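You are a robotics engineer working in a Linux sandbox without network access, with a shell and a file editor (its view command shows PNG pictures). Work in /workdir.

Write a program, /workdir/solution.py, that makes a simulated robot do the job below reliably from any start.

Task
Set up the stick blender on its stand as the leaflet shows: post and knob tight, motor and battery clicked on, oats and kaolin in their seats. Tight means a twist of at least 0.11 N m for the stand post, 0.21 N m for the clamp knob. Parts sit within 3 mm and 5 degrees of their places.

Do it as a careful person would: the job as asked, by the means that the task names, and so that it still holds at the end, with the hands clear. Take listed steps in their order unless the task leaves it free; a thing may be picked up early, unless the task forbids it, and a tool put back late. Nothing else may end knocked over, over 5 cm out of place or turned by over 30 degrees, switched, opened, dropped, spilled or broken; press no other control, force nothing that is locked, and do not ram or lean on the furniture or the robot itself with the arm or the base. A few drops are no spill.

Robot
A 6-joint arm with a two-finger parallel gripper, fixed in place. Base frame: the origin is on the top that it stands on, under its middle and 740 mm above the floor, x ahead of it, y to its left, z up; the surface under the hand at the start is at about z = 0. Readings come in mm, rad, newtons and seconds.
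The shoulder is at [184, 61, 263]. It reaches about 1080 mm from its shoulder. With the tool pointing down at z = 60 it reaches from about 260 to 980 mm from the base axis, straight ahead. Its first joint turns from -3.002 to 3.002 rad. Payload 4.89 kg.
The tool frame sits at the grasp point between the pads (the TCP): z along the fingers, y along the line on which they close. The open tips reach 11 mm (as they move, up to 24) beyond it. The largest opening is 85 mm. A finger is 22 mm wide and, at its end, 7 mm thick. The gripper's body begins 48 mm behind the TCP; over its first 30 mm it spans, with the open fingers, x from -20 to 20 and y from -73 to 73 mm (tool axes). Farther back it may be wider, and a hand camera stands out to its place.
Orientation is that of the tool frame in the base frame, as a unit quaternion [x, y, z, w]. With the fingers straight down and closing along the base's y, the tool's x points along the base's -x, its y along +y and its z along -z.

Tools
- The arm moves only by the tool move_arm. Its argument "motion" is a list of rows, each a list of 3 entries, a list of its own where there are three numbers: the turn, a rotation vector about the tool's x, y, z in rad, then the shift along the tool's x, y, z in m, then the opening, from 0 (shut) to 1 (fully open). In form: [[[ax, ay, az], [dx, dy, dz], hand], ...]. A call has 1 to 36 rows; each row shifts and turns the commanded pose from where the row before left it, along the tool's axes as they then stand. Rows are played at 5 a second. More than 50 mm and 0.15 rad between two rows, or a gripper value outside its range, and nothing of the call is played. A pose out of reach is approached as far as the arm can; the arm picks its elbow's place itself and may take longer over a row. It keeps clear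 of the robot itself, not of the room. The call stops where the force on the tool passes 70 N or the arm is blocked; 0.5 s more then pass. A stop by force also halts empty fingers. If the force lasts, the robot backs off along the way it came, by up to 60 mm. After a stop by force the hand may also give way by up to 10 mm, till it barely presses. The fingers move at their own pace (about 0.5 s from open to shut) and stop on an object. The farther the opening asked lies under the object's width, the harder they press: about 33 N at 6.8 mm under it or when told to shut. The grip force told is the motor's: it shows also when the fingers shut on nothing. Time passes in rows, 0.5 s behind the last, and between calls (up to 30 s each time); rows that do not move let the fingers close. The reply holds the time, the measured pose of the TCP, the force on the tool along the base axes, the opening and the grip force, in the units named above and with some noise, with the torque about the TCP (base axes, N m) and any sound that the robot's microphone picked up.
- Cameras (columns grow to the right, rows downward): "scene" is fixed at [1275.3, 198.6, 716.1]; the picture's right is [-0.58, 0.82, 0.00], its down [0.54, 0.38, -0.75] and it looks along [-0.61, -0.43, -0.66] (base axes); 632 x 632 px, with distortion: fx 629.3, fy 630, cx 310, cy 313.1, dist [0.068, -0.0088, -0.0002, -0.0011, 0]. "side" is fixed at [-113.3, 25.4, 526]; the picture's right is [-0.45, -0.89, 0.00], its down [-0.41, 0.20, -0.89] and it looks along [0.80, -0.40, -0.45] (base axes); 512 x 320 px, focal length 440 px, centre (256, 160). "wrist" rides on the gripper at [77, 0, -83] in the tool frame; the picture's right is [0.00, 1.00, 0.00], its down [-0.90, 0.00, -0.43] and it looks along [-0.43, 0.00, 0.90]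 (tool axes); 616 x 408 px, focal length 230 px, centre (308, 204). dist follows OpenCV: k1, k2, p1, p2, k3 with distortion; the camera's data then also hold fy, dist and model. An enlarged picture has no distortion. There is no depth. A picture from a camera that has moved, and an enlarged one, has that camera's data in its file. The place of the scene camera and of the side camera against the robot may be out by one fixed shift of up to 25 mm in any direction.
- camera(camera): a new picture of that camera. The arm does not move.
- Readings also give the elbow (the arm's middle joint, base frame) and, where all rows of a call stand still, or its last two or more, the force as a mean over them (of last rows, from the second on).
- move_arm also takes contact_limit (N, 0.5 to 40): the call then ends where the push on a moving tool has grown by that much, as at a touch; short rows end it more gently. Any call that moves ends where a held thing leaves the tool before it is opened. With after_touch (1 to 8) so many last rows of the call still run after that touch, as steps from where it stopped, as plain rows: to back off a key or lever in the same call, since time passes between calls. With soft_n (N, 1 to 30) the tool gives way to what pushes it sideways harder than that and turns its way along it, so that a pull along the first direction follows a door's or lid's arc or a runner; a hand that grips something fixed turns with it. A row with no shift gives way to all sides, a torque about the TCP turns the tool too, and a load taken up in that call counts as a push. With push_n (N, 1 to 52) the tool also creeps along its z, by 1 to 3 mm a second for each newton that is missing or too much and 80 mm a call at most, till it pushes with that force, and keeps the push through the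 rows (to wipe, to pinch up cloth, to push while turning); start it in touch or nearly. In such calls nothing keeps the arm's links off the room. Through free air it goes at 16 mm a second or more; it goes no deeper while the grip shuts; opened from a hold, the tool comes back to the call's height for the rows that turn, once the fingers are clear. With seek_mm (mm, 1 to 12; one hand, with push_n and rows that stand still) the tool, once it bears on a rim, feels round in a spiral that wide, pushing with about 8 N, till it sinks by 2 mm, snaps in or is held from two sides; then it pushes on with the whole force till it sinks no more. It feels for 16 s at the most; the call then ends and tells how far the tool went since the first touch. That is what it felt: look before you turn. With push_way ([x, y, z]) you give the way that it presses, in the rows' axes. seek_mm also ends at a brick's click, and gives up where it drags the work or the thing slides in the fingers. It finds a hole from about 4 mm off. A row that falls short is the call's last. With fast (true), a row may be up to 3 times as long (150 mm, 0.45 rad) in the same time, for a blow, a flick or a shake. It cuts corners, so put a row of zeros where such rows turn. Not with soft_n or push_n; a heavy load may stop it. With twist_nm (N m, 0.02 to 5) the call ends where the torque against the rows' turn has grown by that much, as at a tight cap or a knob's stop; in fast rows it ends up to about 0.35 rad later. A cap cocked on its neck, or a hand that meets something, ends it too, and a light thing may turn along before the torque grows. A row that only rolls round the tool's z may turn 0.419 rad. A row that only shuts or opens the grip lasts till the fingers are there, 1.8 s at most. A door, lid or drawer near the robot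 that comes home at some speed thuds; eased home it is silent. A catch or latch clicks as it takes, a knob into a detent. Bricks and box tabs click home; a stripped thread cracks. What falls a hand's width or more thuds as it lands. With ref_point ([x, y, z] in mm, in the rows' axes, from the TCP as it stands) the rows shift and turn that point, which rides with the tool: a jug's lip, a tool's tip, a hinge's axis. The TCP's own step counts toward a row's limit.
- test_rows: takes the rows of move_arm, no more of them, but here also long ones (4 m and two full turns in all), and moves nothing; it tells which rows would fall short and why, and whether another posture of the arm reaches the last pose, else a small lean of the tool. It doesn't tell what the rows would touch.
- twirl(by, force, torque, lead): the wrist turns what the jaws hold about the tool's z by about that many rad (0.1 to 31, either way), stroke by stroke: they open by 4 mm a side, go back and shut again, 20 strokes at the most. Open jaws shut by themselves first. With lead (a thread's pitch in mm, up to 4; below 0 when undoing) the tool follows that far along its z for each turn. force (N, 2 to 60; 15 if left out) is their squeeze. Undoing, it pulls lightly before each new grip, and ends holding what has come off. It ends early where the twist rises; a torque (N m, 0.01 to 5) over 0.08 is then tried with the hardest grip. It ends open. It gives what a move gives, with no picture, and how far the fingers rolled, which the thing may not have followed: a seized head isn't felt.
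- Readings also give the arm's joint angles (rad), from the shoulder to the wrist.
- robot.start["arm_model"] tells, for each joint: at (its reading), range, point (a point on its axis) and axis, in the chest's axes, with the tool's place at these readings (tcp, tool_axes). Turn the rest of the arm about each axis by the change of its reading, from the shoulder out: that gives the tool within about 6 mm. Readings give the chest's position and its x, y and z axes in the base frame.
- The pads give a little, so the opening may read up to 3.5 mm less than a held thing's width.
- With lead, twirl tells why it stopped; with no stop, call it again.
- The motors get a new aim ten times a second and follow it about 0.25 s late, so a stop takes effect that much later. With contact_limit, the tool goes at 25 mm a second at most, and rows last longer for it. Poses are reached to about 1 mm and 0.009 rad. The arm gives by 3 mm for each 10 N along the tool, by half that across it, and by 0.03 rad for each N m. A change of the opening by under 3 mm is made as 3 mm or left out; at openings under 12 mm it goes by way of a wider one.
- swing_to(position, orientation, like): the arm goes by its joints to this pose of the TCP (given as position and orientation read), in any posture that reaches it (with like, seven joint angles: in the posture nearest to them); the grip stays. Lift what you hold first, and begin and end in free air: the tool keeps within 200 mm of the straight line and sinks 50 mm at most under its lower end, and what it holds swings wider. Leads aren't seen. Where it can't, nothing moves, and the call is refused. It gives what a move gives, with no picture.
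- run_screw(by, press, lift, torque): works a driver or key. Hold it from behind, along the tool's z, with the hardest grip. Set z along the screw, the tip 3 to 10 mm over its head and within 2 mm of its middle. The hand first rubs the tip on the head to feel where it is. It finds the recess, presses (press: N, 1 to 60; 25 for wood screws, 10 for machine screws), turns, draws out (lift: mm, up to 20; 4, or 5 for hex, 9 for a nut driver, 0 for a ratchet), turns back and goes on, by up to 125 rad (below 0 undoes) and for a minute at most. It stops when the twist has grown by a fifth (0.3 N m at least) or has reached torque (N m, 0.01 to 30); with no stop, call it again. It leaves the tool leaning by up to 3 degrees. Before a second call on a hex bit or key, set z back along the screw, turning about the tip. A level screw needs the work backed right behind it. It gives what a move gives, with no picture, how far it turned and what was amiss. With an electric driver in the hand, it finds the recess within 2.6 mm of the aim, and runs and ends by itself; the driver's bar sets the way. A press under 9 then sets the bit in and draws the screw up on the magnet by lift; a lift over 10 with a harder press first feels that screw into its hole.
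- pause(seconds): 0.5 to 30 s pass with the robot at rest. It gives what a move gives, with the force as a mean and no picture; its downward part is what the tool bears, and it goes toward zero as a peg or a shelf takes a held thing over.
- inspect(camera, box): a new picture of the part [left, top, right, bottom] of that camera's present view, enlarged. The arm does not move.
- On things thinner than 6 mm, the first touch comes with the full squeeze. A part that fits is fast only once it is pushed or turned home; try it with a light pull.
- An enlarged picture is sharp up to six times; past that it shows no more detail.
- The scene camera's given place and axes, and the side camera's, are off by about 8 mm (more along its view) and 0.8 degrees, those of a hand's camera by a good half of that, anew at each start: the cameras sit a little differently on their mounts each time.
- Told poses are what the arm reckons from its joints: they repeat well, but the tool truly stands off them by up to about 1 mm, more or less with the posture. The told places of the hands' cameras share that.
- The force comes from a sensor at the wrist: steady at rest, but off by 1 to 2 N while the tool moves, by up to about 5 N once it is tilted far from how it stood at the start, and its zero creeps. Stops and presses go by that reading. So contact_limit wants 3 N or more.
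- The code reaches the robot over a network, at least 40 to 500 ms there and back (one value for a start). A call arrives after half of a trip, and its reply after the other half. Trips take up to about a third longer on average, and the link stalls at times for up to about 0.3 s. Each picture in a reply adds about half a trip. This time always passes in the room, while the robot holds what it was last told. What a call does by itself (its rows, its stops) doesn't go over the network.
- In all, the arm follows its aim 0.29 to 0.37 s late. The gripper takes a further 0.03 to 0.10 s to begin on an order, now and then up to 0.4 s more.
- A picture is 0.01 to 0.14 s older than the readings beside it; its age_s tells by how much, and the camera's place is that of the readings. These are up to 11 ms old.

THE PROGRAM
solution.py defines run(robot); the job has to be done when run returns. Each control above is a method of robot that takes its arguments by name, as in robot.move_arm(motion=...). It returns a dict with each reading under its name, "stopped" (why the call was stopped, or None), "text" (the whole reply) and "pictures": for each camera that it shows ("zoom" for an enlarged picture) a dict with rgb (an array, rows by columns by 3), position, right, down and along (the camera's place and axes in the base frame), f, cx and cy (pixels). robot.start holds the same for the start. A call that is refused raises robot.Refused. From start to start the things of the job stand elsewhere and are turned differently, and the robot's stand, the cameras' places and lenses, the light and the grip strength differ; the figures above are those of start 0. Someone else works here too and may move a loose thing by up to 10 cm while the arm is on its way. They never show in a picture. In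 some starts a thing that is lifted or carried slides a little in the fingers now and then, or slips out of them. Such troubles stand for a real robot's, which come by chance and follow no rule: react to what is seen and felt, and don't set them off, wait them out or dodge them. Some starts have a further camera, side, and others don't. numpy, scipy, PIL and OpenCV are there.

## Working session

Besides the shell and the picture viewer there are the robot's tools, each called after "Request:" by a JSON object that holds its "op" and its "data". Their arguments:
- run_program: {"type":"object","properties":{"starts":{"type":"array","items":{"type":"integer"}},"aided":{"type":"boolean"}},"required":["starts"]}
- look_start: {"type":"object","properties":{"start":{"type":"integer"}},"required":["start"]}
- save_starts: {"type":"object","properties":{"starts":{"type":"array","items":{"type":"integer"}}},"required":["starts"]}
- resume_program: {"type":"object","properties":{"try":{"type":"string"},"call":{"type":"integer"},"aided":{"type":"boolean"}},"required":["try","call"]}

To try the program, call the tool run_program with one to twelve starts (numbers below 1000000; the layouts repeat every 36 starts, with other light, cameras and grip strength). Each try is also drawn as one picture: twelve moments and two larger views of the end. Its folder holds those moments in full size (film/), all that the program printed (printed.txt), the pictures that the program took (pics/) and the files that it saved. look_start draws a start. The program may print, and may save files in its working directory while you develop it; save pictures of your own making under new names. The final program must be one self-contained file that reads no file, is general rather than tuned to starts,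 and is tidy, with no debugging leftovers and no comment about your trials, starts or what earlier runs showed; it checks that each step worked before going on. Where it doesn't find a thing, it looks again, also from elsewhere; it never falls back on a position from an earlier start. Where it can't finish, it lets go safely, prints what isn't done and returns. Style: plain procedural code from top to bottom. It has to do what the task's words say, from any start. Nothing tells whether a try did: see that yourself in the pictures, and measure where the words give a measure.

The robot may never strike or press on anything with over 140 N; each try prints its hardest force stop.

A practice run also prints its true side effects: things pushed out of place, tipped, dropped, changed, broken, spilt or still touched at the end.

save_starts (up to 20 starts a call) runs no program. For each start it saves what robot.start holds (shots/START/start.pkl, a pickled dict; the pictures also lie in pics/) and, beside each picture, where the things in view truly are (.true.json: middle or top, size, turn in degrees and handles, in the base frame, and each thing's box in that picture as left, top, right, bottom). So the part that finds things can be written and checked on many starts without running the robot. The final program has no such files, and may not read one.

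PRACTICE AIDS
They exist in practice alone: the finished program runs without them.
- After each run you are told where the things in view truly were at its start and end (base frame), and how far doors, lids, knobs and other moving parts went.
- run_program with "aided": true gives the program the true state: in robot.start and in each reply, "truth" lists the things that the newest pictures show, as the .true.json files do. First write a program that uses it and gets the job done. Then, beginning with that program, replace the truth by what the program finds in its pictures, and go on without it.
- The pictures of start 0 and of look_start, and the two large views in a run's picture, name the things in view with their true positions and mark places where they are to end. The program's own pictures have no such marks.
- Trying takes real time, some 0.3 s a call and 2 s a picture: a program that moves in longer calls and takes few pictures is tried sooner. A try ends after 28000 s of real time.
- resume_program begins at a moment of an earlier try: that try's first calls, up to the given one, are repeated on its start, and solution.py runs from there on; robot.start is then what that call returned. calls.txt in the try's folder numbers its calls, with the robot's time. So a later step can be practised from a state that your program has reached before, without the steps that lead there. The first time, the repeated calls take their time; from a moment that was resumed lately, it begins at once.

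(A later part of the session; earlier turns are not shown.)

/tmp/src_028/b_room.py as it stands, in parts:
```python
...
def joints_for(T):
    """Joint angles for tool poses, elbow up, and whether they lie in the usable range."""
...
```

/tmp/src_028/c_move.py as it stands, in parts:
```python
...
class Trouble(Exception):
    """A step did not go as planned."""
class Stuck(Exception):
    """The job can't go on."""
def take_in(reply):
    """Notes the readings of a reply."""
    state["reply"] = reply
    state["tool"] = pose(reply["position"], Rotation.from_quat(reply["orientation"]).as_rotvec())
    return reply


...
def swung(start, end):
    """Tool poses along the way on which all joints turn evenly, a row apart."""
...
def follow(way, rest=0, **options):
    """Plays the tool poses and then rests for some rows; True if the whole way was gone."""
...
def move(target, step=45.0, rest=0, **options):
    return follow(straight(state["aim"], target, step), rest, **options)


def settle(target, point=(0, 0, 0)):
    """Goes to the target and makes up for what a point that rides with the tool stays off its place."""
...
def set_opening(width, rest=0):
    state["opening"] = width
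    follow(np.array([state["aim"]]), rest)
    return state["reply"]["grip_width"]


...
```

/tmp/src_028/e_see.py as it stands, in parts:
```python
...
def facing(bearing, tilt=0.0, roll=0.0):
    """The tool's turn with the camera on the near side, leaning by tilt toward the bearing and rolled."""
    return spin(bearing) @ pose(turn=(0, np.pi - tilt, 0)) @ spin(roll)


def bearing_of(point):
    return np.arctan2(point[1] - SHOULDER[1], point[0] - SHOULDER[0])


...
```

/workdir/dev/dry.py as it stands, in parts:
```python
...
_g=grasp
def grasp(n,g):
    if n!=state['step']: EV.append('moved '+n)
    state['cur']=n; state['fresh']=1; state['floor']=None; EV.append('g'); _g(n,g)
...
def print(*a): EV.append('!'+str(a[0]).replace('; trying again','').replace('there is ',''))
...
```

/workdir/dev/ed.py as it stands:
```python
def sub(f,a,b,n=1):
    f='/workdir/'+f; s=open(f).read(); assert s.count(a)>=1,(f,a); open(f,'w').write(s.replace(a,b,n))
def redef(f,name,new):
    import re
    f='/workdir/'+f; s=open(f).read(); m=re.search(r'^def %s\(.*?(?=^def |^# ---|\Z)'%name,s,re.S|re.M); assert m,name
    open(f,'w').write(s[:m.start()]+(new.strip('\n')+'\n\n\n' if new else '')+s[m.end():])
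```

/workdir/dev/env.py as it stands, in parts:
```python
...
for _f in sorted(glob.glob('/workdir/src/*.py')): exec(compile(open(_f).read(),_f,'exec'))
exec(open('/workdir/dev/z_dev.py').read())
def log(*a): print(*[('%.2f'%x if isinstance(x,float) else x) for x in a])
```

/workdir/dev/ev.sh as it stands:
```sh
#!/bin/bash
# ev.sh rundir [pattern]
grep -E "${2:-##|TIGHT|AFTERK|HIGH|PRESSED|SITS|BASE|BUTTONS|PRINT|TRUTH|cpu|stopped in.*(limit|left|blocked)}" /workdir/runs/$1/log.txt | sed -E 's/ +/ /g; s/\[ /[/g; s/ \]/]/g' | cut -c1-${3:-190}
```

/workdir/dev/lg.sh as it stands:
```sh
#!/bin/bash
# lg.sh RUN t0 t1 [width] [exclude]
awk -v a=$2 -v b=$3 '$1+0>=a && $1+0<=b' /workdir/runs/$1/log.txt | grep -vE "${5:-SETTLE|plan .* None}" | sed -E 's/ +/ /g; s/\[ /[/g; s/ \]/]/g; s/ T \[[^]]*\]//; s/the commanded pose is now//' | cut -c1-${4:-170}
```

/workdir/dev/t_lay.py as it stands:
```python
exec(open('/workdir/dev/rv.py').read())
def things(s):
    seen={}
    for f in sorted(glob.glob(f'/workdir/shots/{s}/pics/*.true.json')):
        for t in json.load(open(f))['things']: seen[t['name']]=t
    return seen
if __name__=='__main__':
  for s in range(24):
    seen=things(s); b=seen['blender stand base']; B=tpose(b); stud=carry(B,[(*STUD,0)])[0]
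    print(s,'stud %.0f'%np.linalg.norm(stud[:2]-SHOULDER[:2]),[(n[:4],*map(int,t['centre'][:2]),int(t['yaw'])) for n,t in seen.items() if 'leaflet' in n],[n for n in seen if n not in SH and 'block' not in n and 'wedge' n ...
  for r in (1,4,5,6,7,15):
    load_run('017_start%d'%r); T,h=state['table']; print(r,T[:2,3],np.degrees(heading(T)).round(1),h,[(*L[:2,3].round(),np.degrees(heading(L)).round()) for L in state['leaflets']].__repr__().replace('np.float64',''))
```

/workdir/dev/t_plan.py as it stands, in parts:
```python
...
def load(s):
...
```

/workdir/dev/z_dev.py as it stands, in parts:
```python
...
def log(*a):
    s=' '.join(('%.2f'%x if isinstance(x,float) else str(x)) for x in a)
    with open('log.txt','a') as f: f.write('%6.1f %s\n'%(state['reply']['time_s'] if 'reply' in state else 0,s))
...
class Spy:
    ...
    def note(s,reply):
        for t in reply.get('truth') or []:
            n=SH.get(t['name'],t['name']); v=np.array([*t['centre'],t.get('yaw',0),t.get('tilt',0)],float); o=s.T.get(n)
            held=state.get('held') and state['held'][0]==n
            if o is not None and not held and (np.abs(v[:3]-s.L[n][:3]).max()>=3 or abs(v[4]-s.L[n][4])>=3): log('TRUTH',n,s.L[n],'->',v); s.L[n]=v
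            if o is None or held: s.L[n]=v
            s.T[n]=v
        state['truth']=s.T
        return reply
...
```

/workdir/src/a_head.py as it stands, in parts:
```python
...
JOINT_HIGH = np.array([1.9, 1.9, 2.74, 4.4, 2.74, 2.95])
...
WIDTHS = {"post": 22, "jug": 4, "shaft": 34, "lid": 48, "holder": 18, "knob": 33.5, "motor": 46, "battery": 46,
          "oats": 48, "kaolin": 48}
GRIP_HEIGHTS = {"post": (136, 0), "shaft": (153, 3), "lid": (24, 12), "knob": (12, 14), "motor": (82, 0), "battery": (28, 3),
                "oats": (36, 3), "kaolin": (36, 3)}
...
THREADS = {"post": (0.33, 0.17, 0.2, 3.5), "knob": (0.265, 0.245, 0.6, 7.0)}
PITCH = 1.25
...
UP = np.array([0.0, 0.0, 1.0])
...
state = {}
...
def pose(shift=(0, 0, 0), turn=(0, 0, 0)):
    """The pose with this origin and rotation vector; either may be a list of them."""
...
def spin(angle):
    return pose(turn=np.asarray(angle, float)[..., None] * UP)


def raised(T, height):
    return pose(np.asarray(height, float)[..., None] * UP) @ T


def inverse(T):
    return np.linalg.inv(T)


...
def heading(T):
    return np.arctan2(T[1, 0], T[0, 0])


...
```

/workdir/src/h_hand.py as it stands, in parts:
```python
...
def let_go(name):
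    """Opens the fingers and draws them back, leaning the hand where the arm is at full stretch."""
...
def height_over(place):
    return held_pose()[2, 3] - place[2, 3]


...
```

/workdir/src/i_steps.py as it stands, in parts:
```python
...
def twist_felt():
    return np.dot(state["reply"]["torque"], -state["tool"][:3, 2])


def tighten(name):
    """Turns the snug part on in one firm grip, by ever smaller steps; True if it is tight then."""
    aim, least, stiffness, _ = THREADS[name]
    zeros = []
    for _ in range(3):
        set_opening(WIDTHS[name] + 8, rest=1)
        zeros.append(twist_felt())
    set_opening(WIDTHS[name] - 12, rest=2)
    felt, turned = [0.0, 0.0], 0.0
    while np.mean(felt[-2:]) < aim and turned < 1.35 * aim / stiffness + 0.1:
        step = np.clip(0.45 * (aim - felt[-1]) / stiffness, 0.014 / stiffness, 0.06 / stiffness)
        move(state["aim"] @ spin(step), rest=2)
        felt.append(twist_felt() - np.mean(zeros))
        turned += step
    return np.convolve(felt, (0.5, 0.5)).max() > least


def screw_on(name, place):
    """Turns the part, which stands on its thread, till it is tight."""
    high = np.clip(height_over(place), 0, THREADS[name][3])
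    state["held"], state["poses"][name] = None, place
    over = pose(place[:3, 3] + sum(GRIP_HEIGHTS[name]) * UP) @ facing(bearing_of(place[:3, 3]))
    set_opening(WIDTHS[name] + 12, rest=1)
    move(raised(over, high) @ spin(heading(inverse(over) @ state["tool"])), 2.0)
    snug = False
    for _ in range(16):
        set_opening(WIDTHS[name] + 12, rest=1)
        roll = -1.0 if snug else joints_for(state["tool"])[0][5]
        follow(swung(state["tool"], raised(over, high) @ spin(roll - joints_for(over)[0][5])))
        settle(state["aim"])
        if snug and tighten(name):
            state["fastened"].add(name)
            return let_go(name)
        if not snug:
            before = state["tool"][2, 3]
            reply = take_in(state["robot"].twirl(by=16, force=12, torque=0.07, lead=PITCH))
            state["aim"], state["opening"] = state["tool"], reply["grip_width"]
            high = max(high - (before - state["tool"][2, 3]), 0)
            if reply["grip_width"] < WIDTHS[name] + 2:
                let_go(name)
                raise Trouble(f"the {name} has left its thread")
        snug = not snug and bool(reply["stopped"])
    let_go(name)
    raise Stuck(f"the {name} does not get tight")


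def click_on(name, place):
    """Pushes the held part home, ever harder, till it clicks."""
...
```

```bash
cd /workdir; for d in runs/02[5-9]_start*; do awk -v d=${d#runs/} '/do_step/{s=$NF} s=="knob" && /TRUTH (holder|shaft)/{print d,$0}' $d/log.txt; done | sed -E 's/ +/ /g; s/\[ /[/g' | cut -c1-120; dev/lg.sh 029_start189 900 1032 200 | grep -vE "settle|set_opening" | cut -c1-210 | head -24
```

```text
025_start58 1133.5 TRUTH shaft [829. -234. 110. 151. 0.] -> [824. -236. 110. 153. 0.]
025_start58 1133.5 TRUTH holder [835. -271. 171. -172. 0.] -> [831. -272. 171. -168. 0.]
025_start58 1190.1 TRUTH shaft [824. -236. 110. 153. 0.] -> [827. -235. 111. 153. 2.]
025_start58 1190.1 TRUTH holder [831. -272. 171. -168. 0.] -> [835. -271. 171. -172. 0.]
028_start112 1111.4 TRUTH shaft [611. -224. 110. -177. 0.] -> [611. -229. 110. -177. 0.]
028_start112 1164.9 TRUTH shaft [611. -229. 110. -177. 0.] -> [611. -226. 111. -177. 2.]
028_start150 991.4 TRUTH shaft [815. -362. 110. 148. 0.] -> [814. -358. 110. 149. 0.]
028_start81 893.0 TRUTH shaft [582. -279. 110. 156. 0.] -> [587. -279. 110. 157. 0.]
028_start81 945.7 TRUTH shaft [587. -279. 110. 157. 0.] -> [584. -279. 111. 157. 1.]
029_start184 1077.5 TRUTH shaft [613. -225. 110. -176. 1.] -> [611. -229. 110. -176. 0.]
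029_start184 1077.5 TRUTH holder [647. -225. 171. -93. 0.] -> [648. -228. 171. -89. 0.]
029_start184 1143.2 TRUTH shaft [611. -229. 110. -176. 0.] -> [611. -226. 111. -177. 2.]
029_start184 1143.2 TRUTH holder [648. -228. 171. -89. 0.] -> [648. -225. 171. -93. 0.]
029_start187 969.6 TRUTH shaft [866. -303. 110. 167. 0.] -> [863. -304. 110. 167. 0.]
029_start187 969.6 TRUTH holder [869. -340. 171. -177. 0.] -> [866. -341. 171. -174. 0.]
029_start187 1024.0 TRUTH holder [866. -341. 171. -174. 0.] -> [869. -341. 171. -177. 0.]
029_start189 973.7 TRUTH shaft [583. -279. 110. 156. 0.] -> [587. -278. 110. 157. 0.]
029_start189 973.7 TRUTH holder [580. -242. 171. 4. 0.] -> [583. -241. 171. 8. 0.]
029_start189 1023.2 TRUTH holder [583. -241. 171. 8. 0.] -> [580. -242. 171. 5. 0.]
 965.4 screw_on<put_on [576.1 -193.9 206.2] F [-0.12, 0.1, -0.01] w 48.30 fingers rolled: 16.005 | strokes: 7
 967.8 screw_on<put_on [576.4 -195.1 206.] F [-0.2, -0.6, -0.1] w 45.60 
 973.7 TRUTH shaft [583. -279. 110. 156. 0.] -> [587. -278. 110. 157. 0.]
 973.7 TRUTH lid [583. -280. 147. -146. 0.] -> [586. -278. 147. -147. 0.]
 973.7 TRUTH holder [580. -242. 171. 4. 0.] -> [583. -241. 171. 8. 0.]
1012.8 screw_on<put_on [576.6 -193.8 205.3] F [-0.08, -0.02, -0.57] w 48.90 the twist at the wrist rose to the torque asked for fingers rolled: 5.341 | strokes: 4
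1016.0 screw_on<put_on [575.8 -194.8 205.8] F [0.2, 0.3, -0.1] w 45.60 
1023.2 TRUTH holder [583. -241. 171. 8. 0.] -> [580. -242. 171. 5. 0.]
1024.6 move<tighten [576. -194.1 206.1] F [-1.65, 2.86, 0.51] w 32.70 
1026.1 move<tighten [576. -194. 206.1] F [-2.26, 2.48, 0.87] w 32.70 
1027.6 move<tighten [575.9 -194. 206.1] F [-1.66, 2.56, 1.01] w 32.70 
1029.1 move<tighten [576. -194. 206.1] F [-2.08, 3.27, 0.59] w 32.70 
1030.6 move<tighten [575.9 -194. 206.1] F [-2.07, 2.29, 0.57] w 32.70 
1030.6 TIGHT knob True truth [576. -194. 104. 35. 0.] [580. -242. 171. 4. 0.]
```

```bash
cd /workdir; python3 - <<'E'
import glob,re,os
for d in sorted(glob.glob('/workdir/runs/02[789]_start*')):
    s=None; out={'post':[], 'knob':[]}; ev=''; tight={'post':0,'knob':0}
    for l in open(d+'/log.txt'):
        if 'do_step' in l: s=l.split()[-1]
        m=re.search(r'fingers rolled: ([\d.]+) \| strokes: (\d+)',l)
        if m and s in out: out[s].append('%.1f/%s'%(float(m[1]),m[2]))
        if 'move<tighten' in l and s in out: tight[s]+=1
        if s=='knob' and 'TRUTH shaft' in l: ev='EVENT'
    print(os.path.basename(d)[:3],os.path.basename(d)[9:],*out['post'],'t%d'%tight['post'],'|',*out['knob'],'t%d'%tight['knob'],ev)
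E
```

```text
027 24 16.0/7 2.3/4 t8 | 16.0/7 14.0/7 7.1/5 t13 
027 25 16.0/7 2.5/4 t8 | 16.0/6 15.9/6 5.3/4 t7 
027 26 16.0/7 2.3/4 t9 | 16.0/7 16.0/7 5.7/4 t6 
027 27 16.0/7 2.5/4 t9 | 16.0/7 16.0/7 5.4/5 t5 
027 28 16.0/7 2.5/4 t9 | 16.0/7 16.0/7 5.6/5 t7 
027 29 16.0/7 2.3/4 t9 | 16.0/7 16.0/7 5.4/5 t5 
027 30 16.0/7 2.5/4 t9 | 16.0/7 16.0/7 5.4/4 t9 
027 31 t0 | t0 
027 32 16.0/7 2.3/4 t3 | 16.0/7 16.0/7 4.9/4 t7 
027 33 16.0/7 2.3/4 t8 | 16.0/7 16.0/7 5.5/5 t5 
028 112 16.0/7 2.3/4 t3 | 16.0/7 16.0/7 5.6/5 t5 EVENT
028 150 16.0/7 2.3/4 t9 | 16.0/7 16.0/7 5.6/5 t4 EVENT
028 161 16.0/7 2.5/4 t8 | 16.0/7 16.0/7 4.8/4 t6 
028 166 16.0/7 2.3/4 t10 | 16.0/7 16.0/7 5.3/5 t7 
028 30 16.0/7 2.5/4 t9 | 16.0/7 16.0/7 5.1/5 t6 
028 31 16.0/7 2.3/4 t9 | 16.0/7 16.0/7 4.9/5 t5 
028 59 16.0/7 2.5/4 t8 | 12.7/7 12.7/9 11.5/7 t9 
028 74 16.0/7 2.3/4 t8 | 13.1/7 16.0/7 8.3/6 t10 
028 81 16.0/7 2.3/4 t9 | 16.0/7 16.0/7 5.3/5 t5 EVENT
028 86 16.0/7 2.3/4 t9 | 16.0/7 16.0/7 5.6/5 t8 
029 180 16.0/7 2.3/4 t8 | 16.0/7 16.0/7 5.0/5 t6 
029 181 16.0/7 2.3/4 t8 | t0 
029 182 16.0/7 2.3/4 t9 | 12.9/9 16.0/7 8.0/5 t6 
029 183 16.0/7 2.5/4 t10 | 16.0/7 16.0/7 5.3/4 t7 
029 184 16.0/7 2.3/4 t16 | 16.0/7 13.4/7 8.3/7 t5 EVENT
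029 185 16.0/7 2.5/4 t8 | 16.0/7 16.0/7 5.6/5 t5 
029 186 16.0/7 2.3/4 t12 | 16.0/7 16.0/7 4.6/4 t6 
029 187 16.0/7 2.5/4 t9 | 16.0/7 16.0/7 5.6/5 t6 EVENT
029 188 16.0/7 2.5/4 t13 | 16.0/8 16.0/7 5.1/5 t6 
029 189 16.0/7 2.3/4 t8 | 16.0/7 16.0/7 5.3/4 t5 EVENT
```

```bash
cd /workdir; grep -rn "rolled" dev/*.py | head -5 | cut -c1-200; grep -n "twirl" runs/029_start189/calls.txt | head -3 | cut -c1-200; python3 -c "
import pickle; print(list(pickle.load(open('shots/0/start.pkl','rb')).keys()))"; grep -n "def twirl" -A12 dev/dry.py | cut -c1-220; grep -n "def move_arm" -A32 dev/dry.py | cut -c1-200
```

```text
dev/e10.py:18:        r=state['reply']; mt=[l for l in r['text'].split('\n') if 'heard' in l or 'rolled' in l]
115:115 355.3 s twirl
122:122 387.3 s twirl
326:326 890.0 s twirl
['stopped', 'text', 'time_s', 'position', 'orientation', 'force', 'torque', 'grip_width', 'gripper_force', 'joint angles', 'elbow', 'chest position', 'chest axes', 'pictures', 'arm_model']
23:    def move_arm(s,motion,**k):
24-        r=None
25-        for turn,shift,o in motion:
26-            assert np.linalg.norm(turn)<0.15 and np.linalg.norm(shift)<0.05
27-            U=s.T@pose(np.array(shift)*1000,turn); s.rows+=1
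28-            if 'contact_limit' in k and state['held'] and state.get('floor') is not None and (U@state['held'][1])[2,3]<state['floor'] and U[2,3]<s.T[2,3]:
29-                s.T=raised(U,state['floor']-(U@state['held'][1])[2,3]); r=s.reply(); r['stopped']='touch'; return r
30-            q,ok=joints_for(U)
31-            if not ok and q[2]<0.01: EV.append('reach')
32-            s.T=U; s.w=max(o*85,WIDTHS[state['cur']] if o*85<WIDTHS[state['cur']] and state.get('tips') is None else 0)
33-        return s.reply()
34-EV=[]
35-def look(*a,**k): return {'at':carry(state['tool'],[CAMERA_AT])[0]}
36-def in_hand(l=6):
37-    n,h=state['held']
38-    if state.pop('fresh',0): state['held']=n,pose(rng.normal(0,1,3)*(1,0.3,1),rng.normal(0,0.02,3)*(0.3*(n in('jug','holder')),1,2*(n=='jug')))@h
39-    return True
40-_g=grasp
41-def grasp(n,g):
42-    if n!=state['step']: EV.append('moved '+n)
43-    state['cur']=n; state['fresh']=1; state['floor']=None; EV.append('g'); _g(n,g)
44-def still_there(n,l): state['poses'][n]=pose((*rng.normal(0,0.4,2),0))@state['poses'][n]; return True
45-def stand_stays(n): return True
46-def find_buttons():
47-    T=state['poses']['motor']; vs=[]
48-    for _ in range(2): go_to_see('motor',T,260,vs,steep=0.5); vs.append(look())
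49-    if np.linalg.norm(vs[0]['at']-vs[1]['at'])<1: EV.append('nosee')
50-    if state.get('bt') is None or np.linalg.norm(state['bt']-T[:3,3])>5: state['poses']['motor']=pose(T[:3,3])@spin(rng.uniform(0,7)); state['bt']=T[:3,3]
51-def inspect_step(n,s): v=[look()]; go_to_see(n,state['poses'][n],280,v); return True
52-_l=lower
53-def lower(p,r,f=6.,e=0.): state['floor']=p[2,3]+e; _l(p,r,f,e); state['floor']=None
54-def press(f,rows=8,**k): return True
55-def screw_on(n,place):
```

```bash
cd /workdir; python3 - <<'E'
exec(open('dev/ed.py').read())
redef('src/i_steps.py','tighten','''
def tighten(name):
    """Turns the part on in one firm grip, slowly till it is snug and then by ever smaller steps; True if it is tight then."""
    aim, least, stiffness, _ = THREADS[name]
    zeros = []
    for _ in range(3):
        set_opening(WIDTHS[name] + 8, rest=1)
        zeros.append(twist_felt())
    set_opening(WIDTHS[name] - 12, rest=2)
    if follow(state["aim"] @ spin(0.075 * np.arange(1, 37)), twist_nm=0.06):
        return False
    move(state["aim"], rest=2)
    felt, turned = [0.0, twist_felt() - np.mean(zeros)], 0.0
    while np.mean(felt[-2:]) < aim and turned < 1.35 * aim / stiffness and joints_for(state["aim"])[0][5] < JOINT_HIGH[5] - 0.3:
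        step = np.clip(0.45 * (aim - felt[-1]) / stiffness, 0.014 / stiffness, 0.06 / stiffness)
        move(state["aim"] @ spin(step), rest=2)
        felt.append(twist_felt() - np.mean(zeros))
        turned += step
    return np.convolve(felt, (0.5, 0.5)).max() > least
''')
redef('src/i_steps.py','screw_on','''
def screw_on(name, place):
    """Twirls the part, which stands on its thread, nearly all the way down and then tightens it."""
    length = THREADS[name][3]
    high, left = np.clip(height_over(place), 0, length), 2 * np.pi * length / PITCH
    state["held"], state["poses"][name] = None, place
    over = pose(place[:3, 3] + sum(GRIP_HEIGHTS[name]) * UP) @ facing(bearing_of(place[:3, 3]))
    set_opening(WIDTHS[name] + 12, rest=1)
    move(raised(over, high) @ spin(heading(inverse(over) @ state["tool"])), 2.0)
    snug = False
    for _ in range(16):
        set_opening(WIDTHS[name] + 12, rest=1)
        roll = -1.6 if snug else joints_for(state["tool"])[0][5]
        follow(swung(state["tool"], raised(over, high) @ spin(roll - joints_for(over)[0][5])))
        settle(state["aim"])
        if snug and tighten(name):
            state["fastened"].add(name)
            return let_go(name)
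        if not snug:
            before = state["tool"][2, 3]
            reply = take_in(state["robot"].twirl(by=min(left, 18), force=12, torque=0.07, lead=PITCH))
            state["aim"], state["opening"] = state["tool"], reply["grip_width"]
            high, left = max(high - (before - state["tool"][2, 3]), 0), left - abs(reply["fingers rolled"])
            if reply["grip_width"] < WIDTHS[name] + 2:
                let_go(name)
                raise Trouble(f"the {name} has left its thread")
        snug = left < 0.5 or not snug and bool(reply["stopped"])
    let_go(name)
    raise Stuck(f"the {name} does not get tight")
''')
sub('dev/dry.py','''def grasp(n,g):''','''def grasp(n,g,h):''')
sub('dev/dry.py','''_g(n,g)''','''_g(n,g,h)''')
sub('dev/z_dev.py',"abs(v[4]-s.L[n][4])>=3)","abs(v[4]-s.L[n][4])>=3 or n in('holder','motor','jug') and v[4]<20 and abs((v[3]-s.L[n][3]+180)%360-180)>=2)")
E
dev/build.sh z_dev.py; cat dev/dry2.sh; dev/dry2.sh "[1,9,36,37]" 2>&1 | tail -6 | cut -c1-200
```

```text
#!/bin/bash
cd /workdir; export OMP_NUM_THREADS=1
timeout 570 python3 dev/dry.py "list($1)[::2]" > /tmp/d1.txt 2>&1 & timeout 570 python3 dev/dry.py "list($1)[1::2]" > /tmp/d2.txt 2>&1; wait; cat /tmp/d1.txt /tmp/d2.txt | cut -c1-3000
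.; .; .; .; 
```

Request:
{"op": "run_program", "data": {"starts": [189,184,190,191,192,193,194,195,196,197], "aided": true}}

```text
start 189: the program ran to its end; ended at 1420 s after 522 calls; force stops 0; side effects: none; picture: runs/032_start189/film.png
truly, at the start (base frame, mm): blender stand base middle [638.0, -251.0, 15.0], turned 4.0 degrees; blending jug middle [866.0, -323.0, 60.0], turned 71.0 degrees; stand blender shaft middle [856.0, -168.0, 90.0], turned -178.0 degrees; splash lid middle [430.0, -363.0, 17.0], turned 180.0 degrees; holder arm middle [405.0, -235.0, 7.0], turned 96.0 degrees; oats dose jar middle [325.0, -465.0, 28.0], turned -85.0 degrees; kaolin dose jar middle [345.0, -139.0, 28.0], turned 99.0 degrees; stand post middle [241.0, -313.0, 13.0], turned -74.0 degrees; clamp knob middle [491.0, -87.0, 11.0], turned -130.0 degrees; blender motor middle [731.0, -59.0, 23.0], turned 152.0 degrees; battery pack middle [598.0, -111.0, 22.0], turned 115.0 degrees; letter a block middle [205.0, -133.0, 12.0], turned 180.0 degrees; letter n block middle [205.0, -198.0, 12.0], turned -90.0 degrees; letter t block middle [150.0, -133.0, 12.0], turned 180.0 degrees; letter l block middle [150.0, -198.0, 12.0], turned 0.0 degrees
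truly, at the end (base frame, mm): blender stand base middle [637.0, -249.0, 15.0], turned 4.0 degrees; blending jug middle [577.0, -279.0, 76.0], turned 4.0 degrees; stand blender shaft middle [583.0, -279.0, 110.0], turned 154.0 degrees; splash lid middle [583.0, -280.0, 147.0], turned -146.0 degrees; holder arm middle [580.0, -241.0, 171.0], turned 5.0 degrees; oats dose jar middle [720.0, -280.0, 44.0], turned -172.0 degrees; kaolin dose jar middle [714.0, -198.0, 44.0], turned -167.0 degrees; stand post middle [576.0, -193.0, 104.0], turned 36.0 degrees; clamp knob middle [576.0, -193.0, 189.0], turned 176.0 degrees; blender motor middle [583.0, -279.0, 244.0], turned 2.0 degrees; battery pack middle [583.0, -279.0, 313.0], turned 134.0 degrees
truly, parts that move: light switch rocker turns from -7 (shut) to 7 (open) degrees: 7 at the start, 7 to 7 on the way, 7 at the end
The blender is set up.

start 184: the program ran to its end; ended at 1603 s after 673 calls; force stops 0; side effects: none; picture: runs/032_start184/film.png
truly, at the start (base frame, mm): blender stand base middle [633.0, -282.0, 15.0], turned -93.0 degrees; blending jug middle [859.0, -326.0, 60.0], turned -164.0 degrees; stand blender shaft middle [807.0, -128.0, 90.0], turned -157.0 degrees; splash lid middle [417.0, -412.0, 17.0], turned -178.0 degrees; holder arm middle [454.0, -304.0, 7.0], turned 94.0 degrees; oats dose jar middle [280.0, -288.0, 28.0], turned 37.0 degrees; kaolin dose jar middle [452.0, -225.0, 28.0], turned 162.0 degrees; stand post middle [304.0, -464.0, 13.0], turned 145.0 degrees; clamp knob middle [523.0, -106.0, 11.0], turned -22.0 degrees; blender motor middle [947.0, -76.0, 23.0], turned -151.0 degrees; battery pack middle [385.0, 3.0, 22.0], turned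 -75.0 degrees; blender stand leaflet middle [663.0, -590.0, 133.0], turned -179.0 degrees; soap stamp leaflet middle [35.0, -517.0, 133.0], turned 180.0 degrees
truly, at the end (base frame, mm): blender stand base middle [633.0, -282.0, 15.0], turned -93.0 degrees; blending jug middle [651.0, -175.0, 67.0], turned -68.0 degrees; stand blender shaft middle [712.0, -133.0, 35.0], turned 113.0 degrees; splash lid middle [417.0, -412.0, 17.0], turned -178.0 degrees; holder arm middle [454.0, -304.0, 7.0], turned 94.0 degrees; oats dose jar middle [280.0, -288.0, 28.0], turned 37.0 degrees; kaolin dose jar middle [452.0, -225.0, 28.0], turned 162.0 degrees; stand post middle [696.0, -228.0, 104.0], turned 169.0 degrees; clamp knob middle [523.0, -106.0, 11.0], turned -22.0 degrees; blender motor middle [947.0, -76.0, 23.0], turned -151.0 degrees; battery pack middle [385.0, 3.0, 22.0], turned -75.0 degrees
truly, parts that move: light switch rocker turns from -7 (shut) to 7 (open) degrees: 7 at the start, 7 to 7 on the way, 7 at the end
the post has left the fingers; trying again
the shaft does not sit in its place; trying again
the shaft has left the fingers; trying again
the shaft is not to be found; trying again
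the shaft is not to be found; trying again
the shaft is not to be found; trying again
the shaft is not to be found; trying again
the shaft is not to be found; trying again
Stopped: the shaft could not be put on
Not done: shaft, lid, holder, knob, motor, battery, oats, kaolin

start 190: the program ran to its end; ended at 1481 s after 555 calls; force stops 0; side effects: none; picture: runs/032_start190/film.png
truly, at the start (base frame, mm): blender stand base middle [655.0, -145.0, 15.0], turned 88.0 degrees; blending jug middle [915.0, -370.0, 60.0], turned 75.0 degrees; stand blender shaft middle [884.0, -184.0, 90.0], turned -169.0 degrees; splash lid middle [454.0, -403.0, 17.0], turned -170.0 degrees; holder arm middle [317.0, -181.0, 7.0], turned -91.0 degrees; oats dose jar middle [377.0, -549.0, 28.0], turned -66.0 degrees; kaolin dose jar middle [305.0, -363.0, 28.0], turned -141.0 degrees; stand post middle [453.0, -106.0, 13.0], turned 101.0 degrees; clamp knob middle [529.0, -156.0, 11.0], turned 7.0 degrees; blender motor middle [756.0, -403.0, 23.0], turned -55.0 degrees; battery pack middle [490.0, -282.0, 22.0], turned 3.0 degrees; blender stand leaflet middle [655.0, -592.0, 133.0], turned 180.0 degrees; letter n block middle [205.0, -248.0, 12.0], turned -90.0 degrees; letter a block middle [205.0, -183.0, 12.0], turned 180.0 degrees; letter l block middle [150.0, -248.0, 12.0], turned 0.0 degrees
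truly, at the end (base frame, mm): blender stand base middle [655.0, -145.0, 15.0], turned 88.0 degrees; blending jug middle [678.0, -208.0, 76.0], turned 88.0 degrees; stand blender shaft middle [678.0, -202.0, 110.0], turned 175.0 degrees; splash lid middle [679.0, -203.0, 147.0], turned -141.0 degrees; holder arm middle [641.0, -201.0, 171.0], turned 88.0 degrees; oats dose jar middle [695.0, -66.0, 44.0], turned -99.0 degrees; kaolin dose jar middle [612.0, -62.0, 44.0], turned -83.0 degrees; stand post middle [593.0, -200.0, 104.0], turned 30.0 degrees; clamp knob middle [593.0, -200.0, 189.0], turned -39.0 degrees; blender motor middle [678.0, -202.0, 244.0], turned 87.0 degrees; battery pack middle [678.0, -202.0, 313.0], turned 16.0 degrees
truly, parts that move: light switch rocker turns from -7 (shut) to 7 (open) degrees: 7 at the start, 7 to 7 on the way, 7 at the end
the motor has left the fingers; trying again
The blender is set up.

start 191: the program ran to its end; ended at 1523 s after 525 calls; force stops 0; side effects: none; picture: runs/032_start191/film.png
truly, at the start (base frame, mm): blender stand base middle [714.0, -312.0, 15.0], turned -88.0 degrees; blending jug middle [951.0, -369.0, 60.0], turned -2.0 degrees; stand blender shaft middle [882.0, -216.0, 90.0], turned -175.0 degrees; splash lid middle [430.0, -413.0, 17.0], turned 180.0 degrees; holder arm middle [340.0, -240.0, 7.0], turned 31.0 degrees; oats dose jar middle [567.0, -224.0, 28.0], turned -3.0 degrees; kaolin dose jar middle [628.0, -132.0, 28.0], turned 27.0 degrees; stand post middle [523.0, -289.0, 13.0], turned 146.0 degrees; clamp knob middle [552.0, -112.0, 11.0], turned 104.0 degrees; blender motor middle [745.0, -117.0, 23.0], turned -23.0 degrees; battery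 pack middle [403.0, -101.0, 22.0], turned 153.0 degrees; blender stand leaflet middle [630.0, -593.0, 133.0], turned 179.0 degrees; letter n block middle [205.0, -248.0, 12.0], turned -90.0 degrees; letter a block middle [205.0, -183.0, 12.0], turned 180.0 degrees
truly, at the end (base frame, mm): blender stand base middle [714.0, -312.0, 15.0], turned -88.0 degrees; blending jug middle [686.0, -251.0, 76.0], turned -87.0 degrees; stand blender shaft middle [686.0, -255.0, 110.0], turned -172.0 degrees; splash lid middle [686.0, -255.0, 147.0], turned -147.0 degrees; holder arm middle [723.0, -254.0, 171.0], turned -88.0 degrees; oats dose jar middle [681.0, -394.0, 44.0], turned 90.0 degrees; kaolin dose jar middle [763.0, -391.0, 44.0], turned 44.0 degrees; stand post middle [771.0, -252.0, 104.0], turned 18.0 degrees; clamp knob middle [771.0, -252.0, 189.0], turned 90.0 degrees; blender motor middle [686.0, -255.0, 244.0], turned -88.0 degrees; battery pack middle [686.0, -255.0, 313.0], turned 156.0 degrees
The blender is set up.

start 192: the program ran to its end; ended at 1541 s after 583 calls; force stops 0; side effects: none; picture: runs/032_start192/film.png
truly, at the start (base frame, mm): blender stand base middle [766.0, -321.0, 15.0], turned 179.0 degrees; blending jug middle [1023.0, -434.0, 60.0], turned 103.0 degrees; stand blender shaft middle [903.0, -136.0, 90.0], turned -176.0 degrees; splash lid middle [553.0, -362.0, 17.0], turned 88.0 degrees; holder arm middle [435.0, -135.0, 7.0], turned 101.0 degrees; oats dose jar middle [434.0, -525.0, 28.0], turned 35.0 degrees; kaolin dose jar middle [428.0, -292.0, 28.0], turned 92.0 degrees; stand post middle [429.0, -359.0, 16.0], turned -91.0 degrees; clamp knob middle [511.0, -223.0, 11.0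], turned 168.0 degrees; blender motor middle [1016.0, -86.0, 23.0], turned -47.0 degrees; battery pack middle [712.0, -126.0, 22.0], turned 112.0 degrees; soap stamp leaflet middle [135.0, -517.0, 133.0], turned -180.0 degrees; lock wedge middle [195.0, -293.0, 11.0], turned -180.0 degrees; letter l block middle [250.0, -248.0, 12.0], turned 0.0 degrees; letter n block middle [305.0, -248.0, 12.0], turned -90.0 degrees; stamp holder middle [135.0, -218.0, 18.0], turned -180.0 degrees
truly, at the end (base frame, mm): blender stand base middle [766.0, -321.0, 15.0], turned 179.0 degrees; blending jug middle [829.0, -298.0, 76.0], turned 179.0 degrees; stand blender shaft middle [824.0, -298.0, 110.0], turned 168.0 degrees; splash lid middle [825.0, -298.0, 147.0], turned 102.0 degrees; holder arm middle [823.0, -335.0, 171.0], turned 179.0 degrees; oats dose jar middle [686.0, -284.0, 44.0], turned 154.0 degrees; kaolin dose jar middle [685.0, -367.0, 44.0], turned 91.0 degrees; stand post middle [822.0, -382.0, 104.0], turned -151.0 degrees; clamp knob middle [822.0, -382.0, 189.0], turned 122.0 degrees; blender motor middle [824.0, -298.0, 244.0], turned 179.0 degrees; battery pack middle [824.0, -298.0, 313.0], turned 112.0 degrees
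The blender is set up.

start 193: the program ran to its end; ended at 1301 s after 521 calls; force stops 0; side effects: none; picture: runs/032_start193/film.png
truly, at the start (base frame, mm): blender stand base middle [678.0, -290.0, 15.0], turned 76.0 degrees; blending jug middle [955.0, -293.0, 60.0], turned 93.0 degrees; stand blender shaft middle [838.0, -163.0, 90.0], turned 171.0 degrees; splash lid middle [476.0, -302.0, 17.0], turned 1.0 degrees; holder arm middle [595.0, -59.0, 7.0], turned -76.0 degrees; oats dose jar middle [357.0, -424.0, 28.0], turned 55.0 degrees; kaolin dose jar middle [457.0, -89.0, 28.0], turned -141.0 degrees; stand post middle [314.0, -225.0, 13.0], turned -130.0 degrees; clamp knob middle [366.0, -355.0, 11.0], turned -179.0 degrees; blender motor middle [856.0, -34.0, 23.0], turned -150.0 degrees; battery pack middle [477.0, -195.0, 22.0], turned 39.0 degrees
truly, at the end (base frame, mm): blender stand base middle [678.0, -290.0, 15.0], turned 76.0 degrees; blending jug middle [688.0, -357.0, 76.0], turned 76.0 degrees; stand blender shaft middle [688.0, -352.0, 110.0], turned 144.0 degrees; splash lid middle [689.0, -352.0, 147.0], turned 2.0 degrees; holder arm middle [652.0, -342.0, 171.0], turned 75.0 degrees; oats dose jar middle [733.0, -221.0, 44.0], turned 41.0 degrees; kaolin dose jar middle [653.0, -200.0, 44.0], turned -155.0 degrees; stand post middle [605.0, -331.0, 104.0], turned 105.0 degrees; clamp knob middle [605.0, -331.0, 189.0], turned -162.0 degrees; blender motor middle [688.0, -352.0, 244.0], turned 77.0 degrees; battery pack middle [688.0, -352.0, 313.0], turned 40.0 degrees
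truly, parts that move: light switch rocker turns from -7 (shut) to 7 (open) degrees: 7 at the start, 7 to 7 on the way, 7 at the end
The blender is set up.

start 194: the program ran to its end; ended at 1381 s after 554 calls; force stops 0; side effects: none; picture: runs/032_start194/film.png
truly, at the start (base frame, mm): blender stand base middle [766.0, -147.0, 15.0], turned 74.0 degrees; blending jug middle [1006.0, -332.0, 60.0], turned 144.0 degrees; stand blender shaft middle [926.0, -152.0, 90.0], turned 177.0 degrees; splash lid middle [566.0, -356.0, 17.0], turned 171.0 degrees; holder arm middle [579.0, -194.0, 7.0], turned 23.0 degrees; oats dose jar middle [419.0, -336.0, 28.0], turned -160.0 degrees; kaolin dose jar middle [392.0, -224.0, 28.0], turned -161.0 degrees; stand post middle [436.0, -505.0, 13.0], turned 82.0 degrees; clamp knob middle [585.0, -32.0, 11.0], turned -105.0 degrees; blender motor middle [1063.0, -67.0, 23.0], turned -124.0 degrees; battery pack middle [365.0, -96.0, 22.0], turned -180.0 degrees; letter n block middle [305.0, -198.0, 12.0], turned -90.0 degrees; letter a block middle [305.0, -133.0, 12.0], turned 180.0 degrees; letter l block middle [250.0, -198.0, 12.0], turned 0.0 degrees; letter t block middle [250.0, -133.0, 12.0], turned 180.0 degrees; lock wedge middle [195.0, -243.0, 11.0], turned 180.0 degrees
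truly, at the end (base frame, mm): blender stand base middle [766.0, -147.0, 15.0], turned 74.0 degrees; blending jug middle [773.0, -214.0, 76.0], turned 74.0 degrees; stand blender shaft middle [774.0, -209.0, 110.0], turned 161.0 degrees; splash lid middle [775.0, -210.0, 147.0], turned -175.0 degrees; holder arm middle [738.0, -198.0, 171.0], turned 74.0 degrees; oats dose jar middle [822.0, -79.0, 44.0], turned -176.0 degrees; kaolin dose jar middle [744.0, -57.0, 44.0], turned -117.0 degrees; stand post middle [692.0, -185.0, 104.0], turned 118.0 degrees; clamp knob middle [692.0, -185.0, 189.0], turned -135.0 degrees; blender motor middle [774.0, -209.0, 244.0], turned 74.0 degrees; battery pack middle [774.0, -209.0, 313.0], turned 104.0 degrees
truly, parts that move: light switch rocker turns from -7 (shut) to 7 (open) degrees: 7 at the start, 7 to 7 on the way, 7 at the end
The blender is set up.

start 195: the program ran to its end; ended at 1540 s after 566 calls; force stops 0; side effects: none; picture: runs/032_start195/film.png
truly, at the start (base frame, mm): blender stand base middle [237.0, -635.0, 15.0], turned -134.0 degrees; blending jug middle [354.0, -850.0, 60.0], turned 137.0 degrees; stand blender shaft middle [490.0, -601.0, 90.0], turned 172.0 degrees; splash lid middle [38.0, -543.0, 17.0], turned 139.0 degrees; holder arm middle [144.0, -488.0, 7.0], turned -139.0 degrees; oats dose jar middle [-118.0, -641.0, 28.0], turned 46.0 degrees; kaolin dose jar middle [211.0, -326.0, 28.0], turned -106.0 degrees; stand post middle [249.0, -438.0, 13.0], turned -143.0 degrees; clamp knob middle [406.0, -472.0, 11.0], turned 53.0 degrees; blender motor middle [398.0, -678.0, 23.0], turned -164.0 degrees; battery pack middle [103.0, -308.0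, 22.0], turned 79.0 degrees; blender stand leaflet middle [83.0, -855.0, 133.0], turned 135.0 degrees; letter n block middle [5.0, -285.0, 12.0], turned -135.0 degrees; letter l block middle [-34.0, -246.0, 12.0], turned -45.0 degrees; letter a block middle [51.0, -239.0, 12.0], turned 135.0 degrees; soap stamp leaflet middle [-305.0, -355.0, 133.0], turned 135.0 degrees
truly, at the end (base frame, mm): blender stand base middle [238.0, -635.0, 15.0], turned -134.0 degrees; blending jug middle [264.0, -574.0, 76.0], turned -135.0 degrees; stand blender shaft middle [260.0, -577.0, 110.0], turned 139.0 degrees; splash lid middle [259.0, -578.0, 147.0], turned 110.0 degrees; holder arm middle [287.0, -602.0, 171.0], turned -135.0 degrees; oats dose jar middle [155.0, -668.0, 44.0], turned -178.0 degrees; kaolin dose jar middle [214.0, -725.0, 44.0], turned -117.0 degrees; stand post middle [321.0, -636.0, 104.0], turned 32.0 degrees; clamp knob middle [321.0, -636.0, 189.0], turned 52.0 degrees; blender motor middle [260.0, -577.0, 244.0], turned -137.0 degrees; battery pack middle [260.0, -577.0, 313.0], turned 80.0 degrees
truly, parts that move: light switch rocker turns from -7 (shut) to 7 (open) degrees: 7 at the start, 7 to 7 on the way, 7 at the end
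The blender is set up.

start 196: the program ran to its end; ended at 1534 s after 614 calls; force stops 0; side effects: none; picture: runs/032_start196/film.png
truly, at the start (base frame, mm): blender stand base middle [755.0, -313.0, 15.0], turned 176.0 degrees; blending jug middle [1047.0, -381.0, 60.0], turned 86.0 degrees; stand blender shaft middle [989.0, -184.0, 90.0], turned -176.0 degrees; splash lid middle [432.0, -403.0, 17.0], turned -11.0 degrees; holder arm middle [533.0, -290.0, 7.0], turned 92.0 degrees; oats dose jar middle [538.0, 5.0, 28.0], turned 53.0 degrees; kaolin dose jar middle [418.0, -237.0, 28.0], turned 155.0 degrees; stand post middle [803.0, -87.0, 13.0], turned 86.0 degrees; clamp knob middle [574.0, -99.0, 11.0], turned -28.0 degrees; blender motor middle [895.0, -71.0, 23.0], turned -111.0 degrees; battery pack middle [730.0, -92.0, 22.0], turned -28.0 degrees; blender stand leaflet middle [739.0, -538.0, 133.0], turned -177.0 degrees; letter n block middle [305.0, -198.0, 12.0], turned -90.0 degrees; letter a block middle [305.0, -133.0, 12.0], turned 180.0 degrees
truly, at the end (base frame, mm): blender stand base middle [755.0, -314.0, 15.0], turned 176.0 degrees; blending jug middle [819.0, -293.0, 76.0], turned 176.0 degrees; stand blender shaft middle [814.0, -293.0, 110.0], turned 164.0 degrees; splash lid middle [814.0, -293.0, 147.0], turned 0.0 degrees; holder arm middle [811.0, -329.0, 171.0], turned 176.0 degrees; oats dose jar middle [676.0, -272.0, 44.0], turned 34.0 degrees; kaolin dose jar middle [671.0, -353.0, 44.0], turned 140.0 degrees; stand post middle [808.0, -377.0, 104.0], turned 135.0 degrees; clamp knob middle [808.0, -377.0, 189.0], turned -91.0 degrees; blender motor middle [814.0, -293.0, 244.0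], turned 177.0 degrees; battery pack middle [814.0, -293.0, 313.0], turned -43.0 degrees
the battery has left the fingers; trying again
the battery has left the fingers; trying again
the battery has left the fingers; trying again
The blender is set up.

start 197: the program ran to its end; ended at 1454 s after 536 calls; force stops 0; side effects: none; picture: runs/032_start197/film.png
truly, at the start (base frame, mm): blender stand base middle [647.0, -338.0, 15.0], turned 89.0 degrees; blending jug middle [850.0, -363.0, 60.0], turned -91.0 degrees; stand blender shaft middle [818.0, -211.0, 90.0], turned -168.0 degrees; splash lid middle [372.0, -399.0, 17.0], turned 176.0 degrees; holder arm middle [600.0, -124.0, 7.0], turned -112.0 degrees; oats dose jar middle [225.0, -99.0, 28.0], turned 93.0 degrees; kaolin dose jar middle [224.0, -238.0, 28.0], turned 133.0 degrees; stand post middle [365.0, -273.0, 13.0], turned -160.0 degrees; clamp knob middle [499.0, -286.0, 11.0], turned 144.0 degrees; blender motor middle [778.0, -116.0, 23.0], turned -3.0 degrees; battery pack middle [387.0, -139.0, 22.0], turned -157.0 degrees
truly, at the end (base frame, mm): blender stand base middle [646.0, -338.0, 15.0], turned 89.0 degrees; blending jug middle [671.0, -402.0, 76.0], turned 89.0 degrees; stand blender shaft middle [670.0, -396.0, 110.0], turned 175.0 degrees; splash lid middle [669.0, -396.0, 147.0], turned -170.0 degrees; holder arm middle [633.0, -395.0, 171.0], turned 89.0 degrees; oats dose jar middle [684.0, -258.0, 44.0], turned 171.0 degrees; kaolin dose jar middle [602.0, -256.0, 44.0], turned 26.0 degrees; stand post middle [585.0, -394.0, 104.0], turned -17.0 degrees; clamp knob middle [585.0, -394.0, 189.0], turned 158.0 degrees; blender motor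 middle [670.0, -396.0, 244.0], turned 89.0 degrees; battery pack middle [670.0, -396.0, 313.0], turned 157.0 degrees
truly, parts that move: light switch rocker turns from -7 (shut) to 7 (open) degrees: 7 at the start, 7 to 7 on the way, 7 at the end
The blender is set up.
```

```bash
cd /workdir; cp -r src /tmp/src_032; for d in runs/032_start*; do awk -v d=${d#runs/} '/do_step/{s=$NF} s=="knob" && /TRUTH (holder|shaft)/{print d,$0} /TIGHT/ && /False/{print d,$1,$2,$3,$4}' $d/log.txt; done | sed -E 's/ +/ /g; s/\[ /[/g' | cut -c1-120; dev/ev.sh 032_start184 "##|HIGH|PRESSED|SITS|BASE|PRINT|TRUTH" 170 | sed -n '/do_step shaft/,$p' | head -24
```

```text
032_start195 1065.3 TIGHT knob False
032_start195 1100.1 TIGHT knob False
032_start197 1019.2 TIGHT knob False
 569.1 ## do_step shaft
 628.5 HIGH shaft 1.22
 638.2 SITS shaft False [-2.12 1.95 0.32] [-0.01 0.12 75.] pose [612.52 -222.48 20.32] truth [612. -222. 110. -176. 0.]
 646.2 SITS shaft False [-2.12 1.88 0.56] [0.02 0.01 75.] pose [612.45 -222.47 20.56] truth [612. -222. 110. -176. 0.]
 654.8 SITS shaft False [-2.27 1.82 0.48] [0.01 0.05 75.] pose [612.4 -222.32 20.48] truth [612. -222. 110. -176. 0.]
 654.8 SITS shaft False [-2.27 1.82 0.48] [0.01 0.05 75.] pose [612.4 -222.32 20.48] truth [612. -222. 110. -176. 0.]
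 654.8 PRINT the shaft does not sit in its place; trying again
 654.8 ## recover shaft
 689.7 TRUTH jug [611. -220. 76. -93. 0.] -> [651. -175. 67. -68. 80.]
 695.2 PRINT the shaft has left the fingers; trying again
 695.2 ## recover shaft
 701.7 ## search_for shaft
 911.3 PRINT the shaft is not to be found; trying again
 911.3 ## recover shaft
 936.0 ## search_for shaft
1088.7 PRINT the shaft is not to be found; trying again
1088.7 ## recover shaft
1100.7 ## search_for shaft
1254.3 PRINT the shaft is not to be found; trying again
1254.3 ## recover shaft
1279.2 ## search_for shaft
1420.2 PRINT the shaft is not to be found; trying again
1420.2 ## recover shaft
1433.2 ## search_for shaft
```

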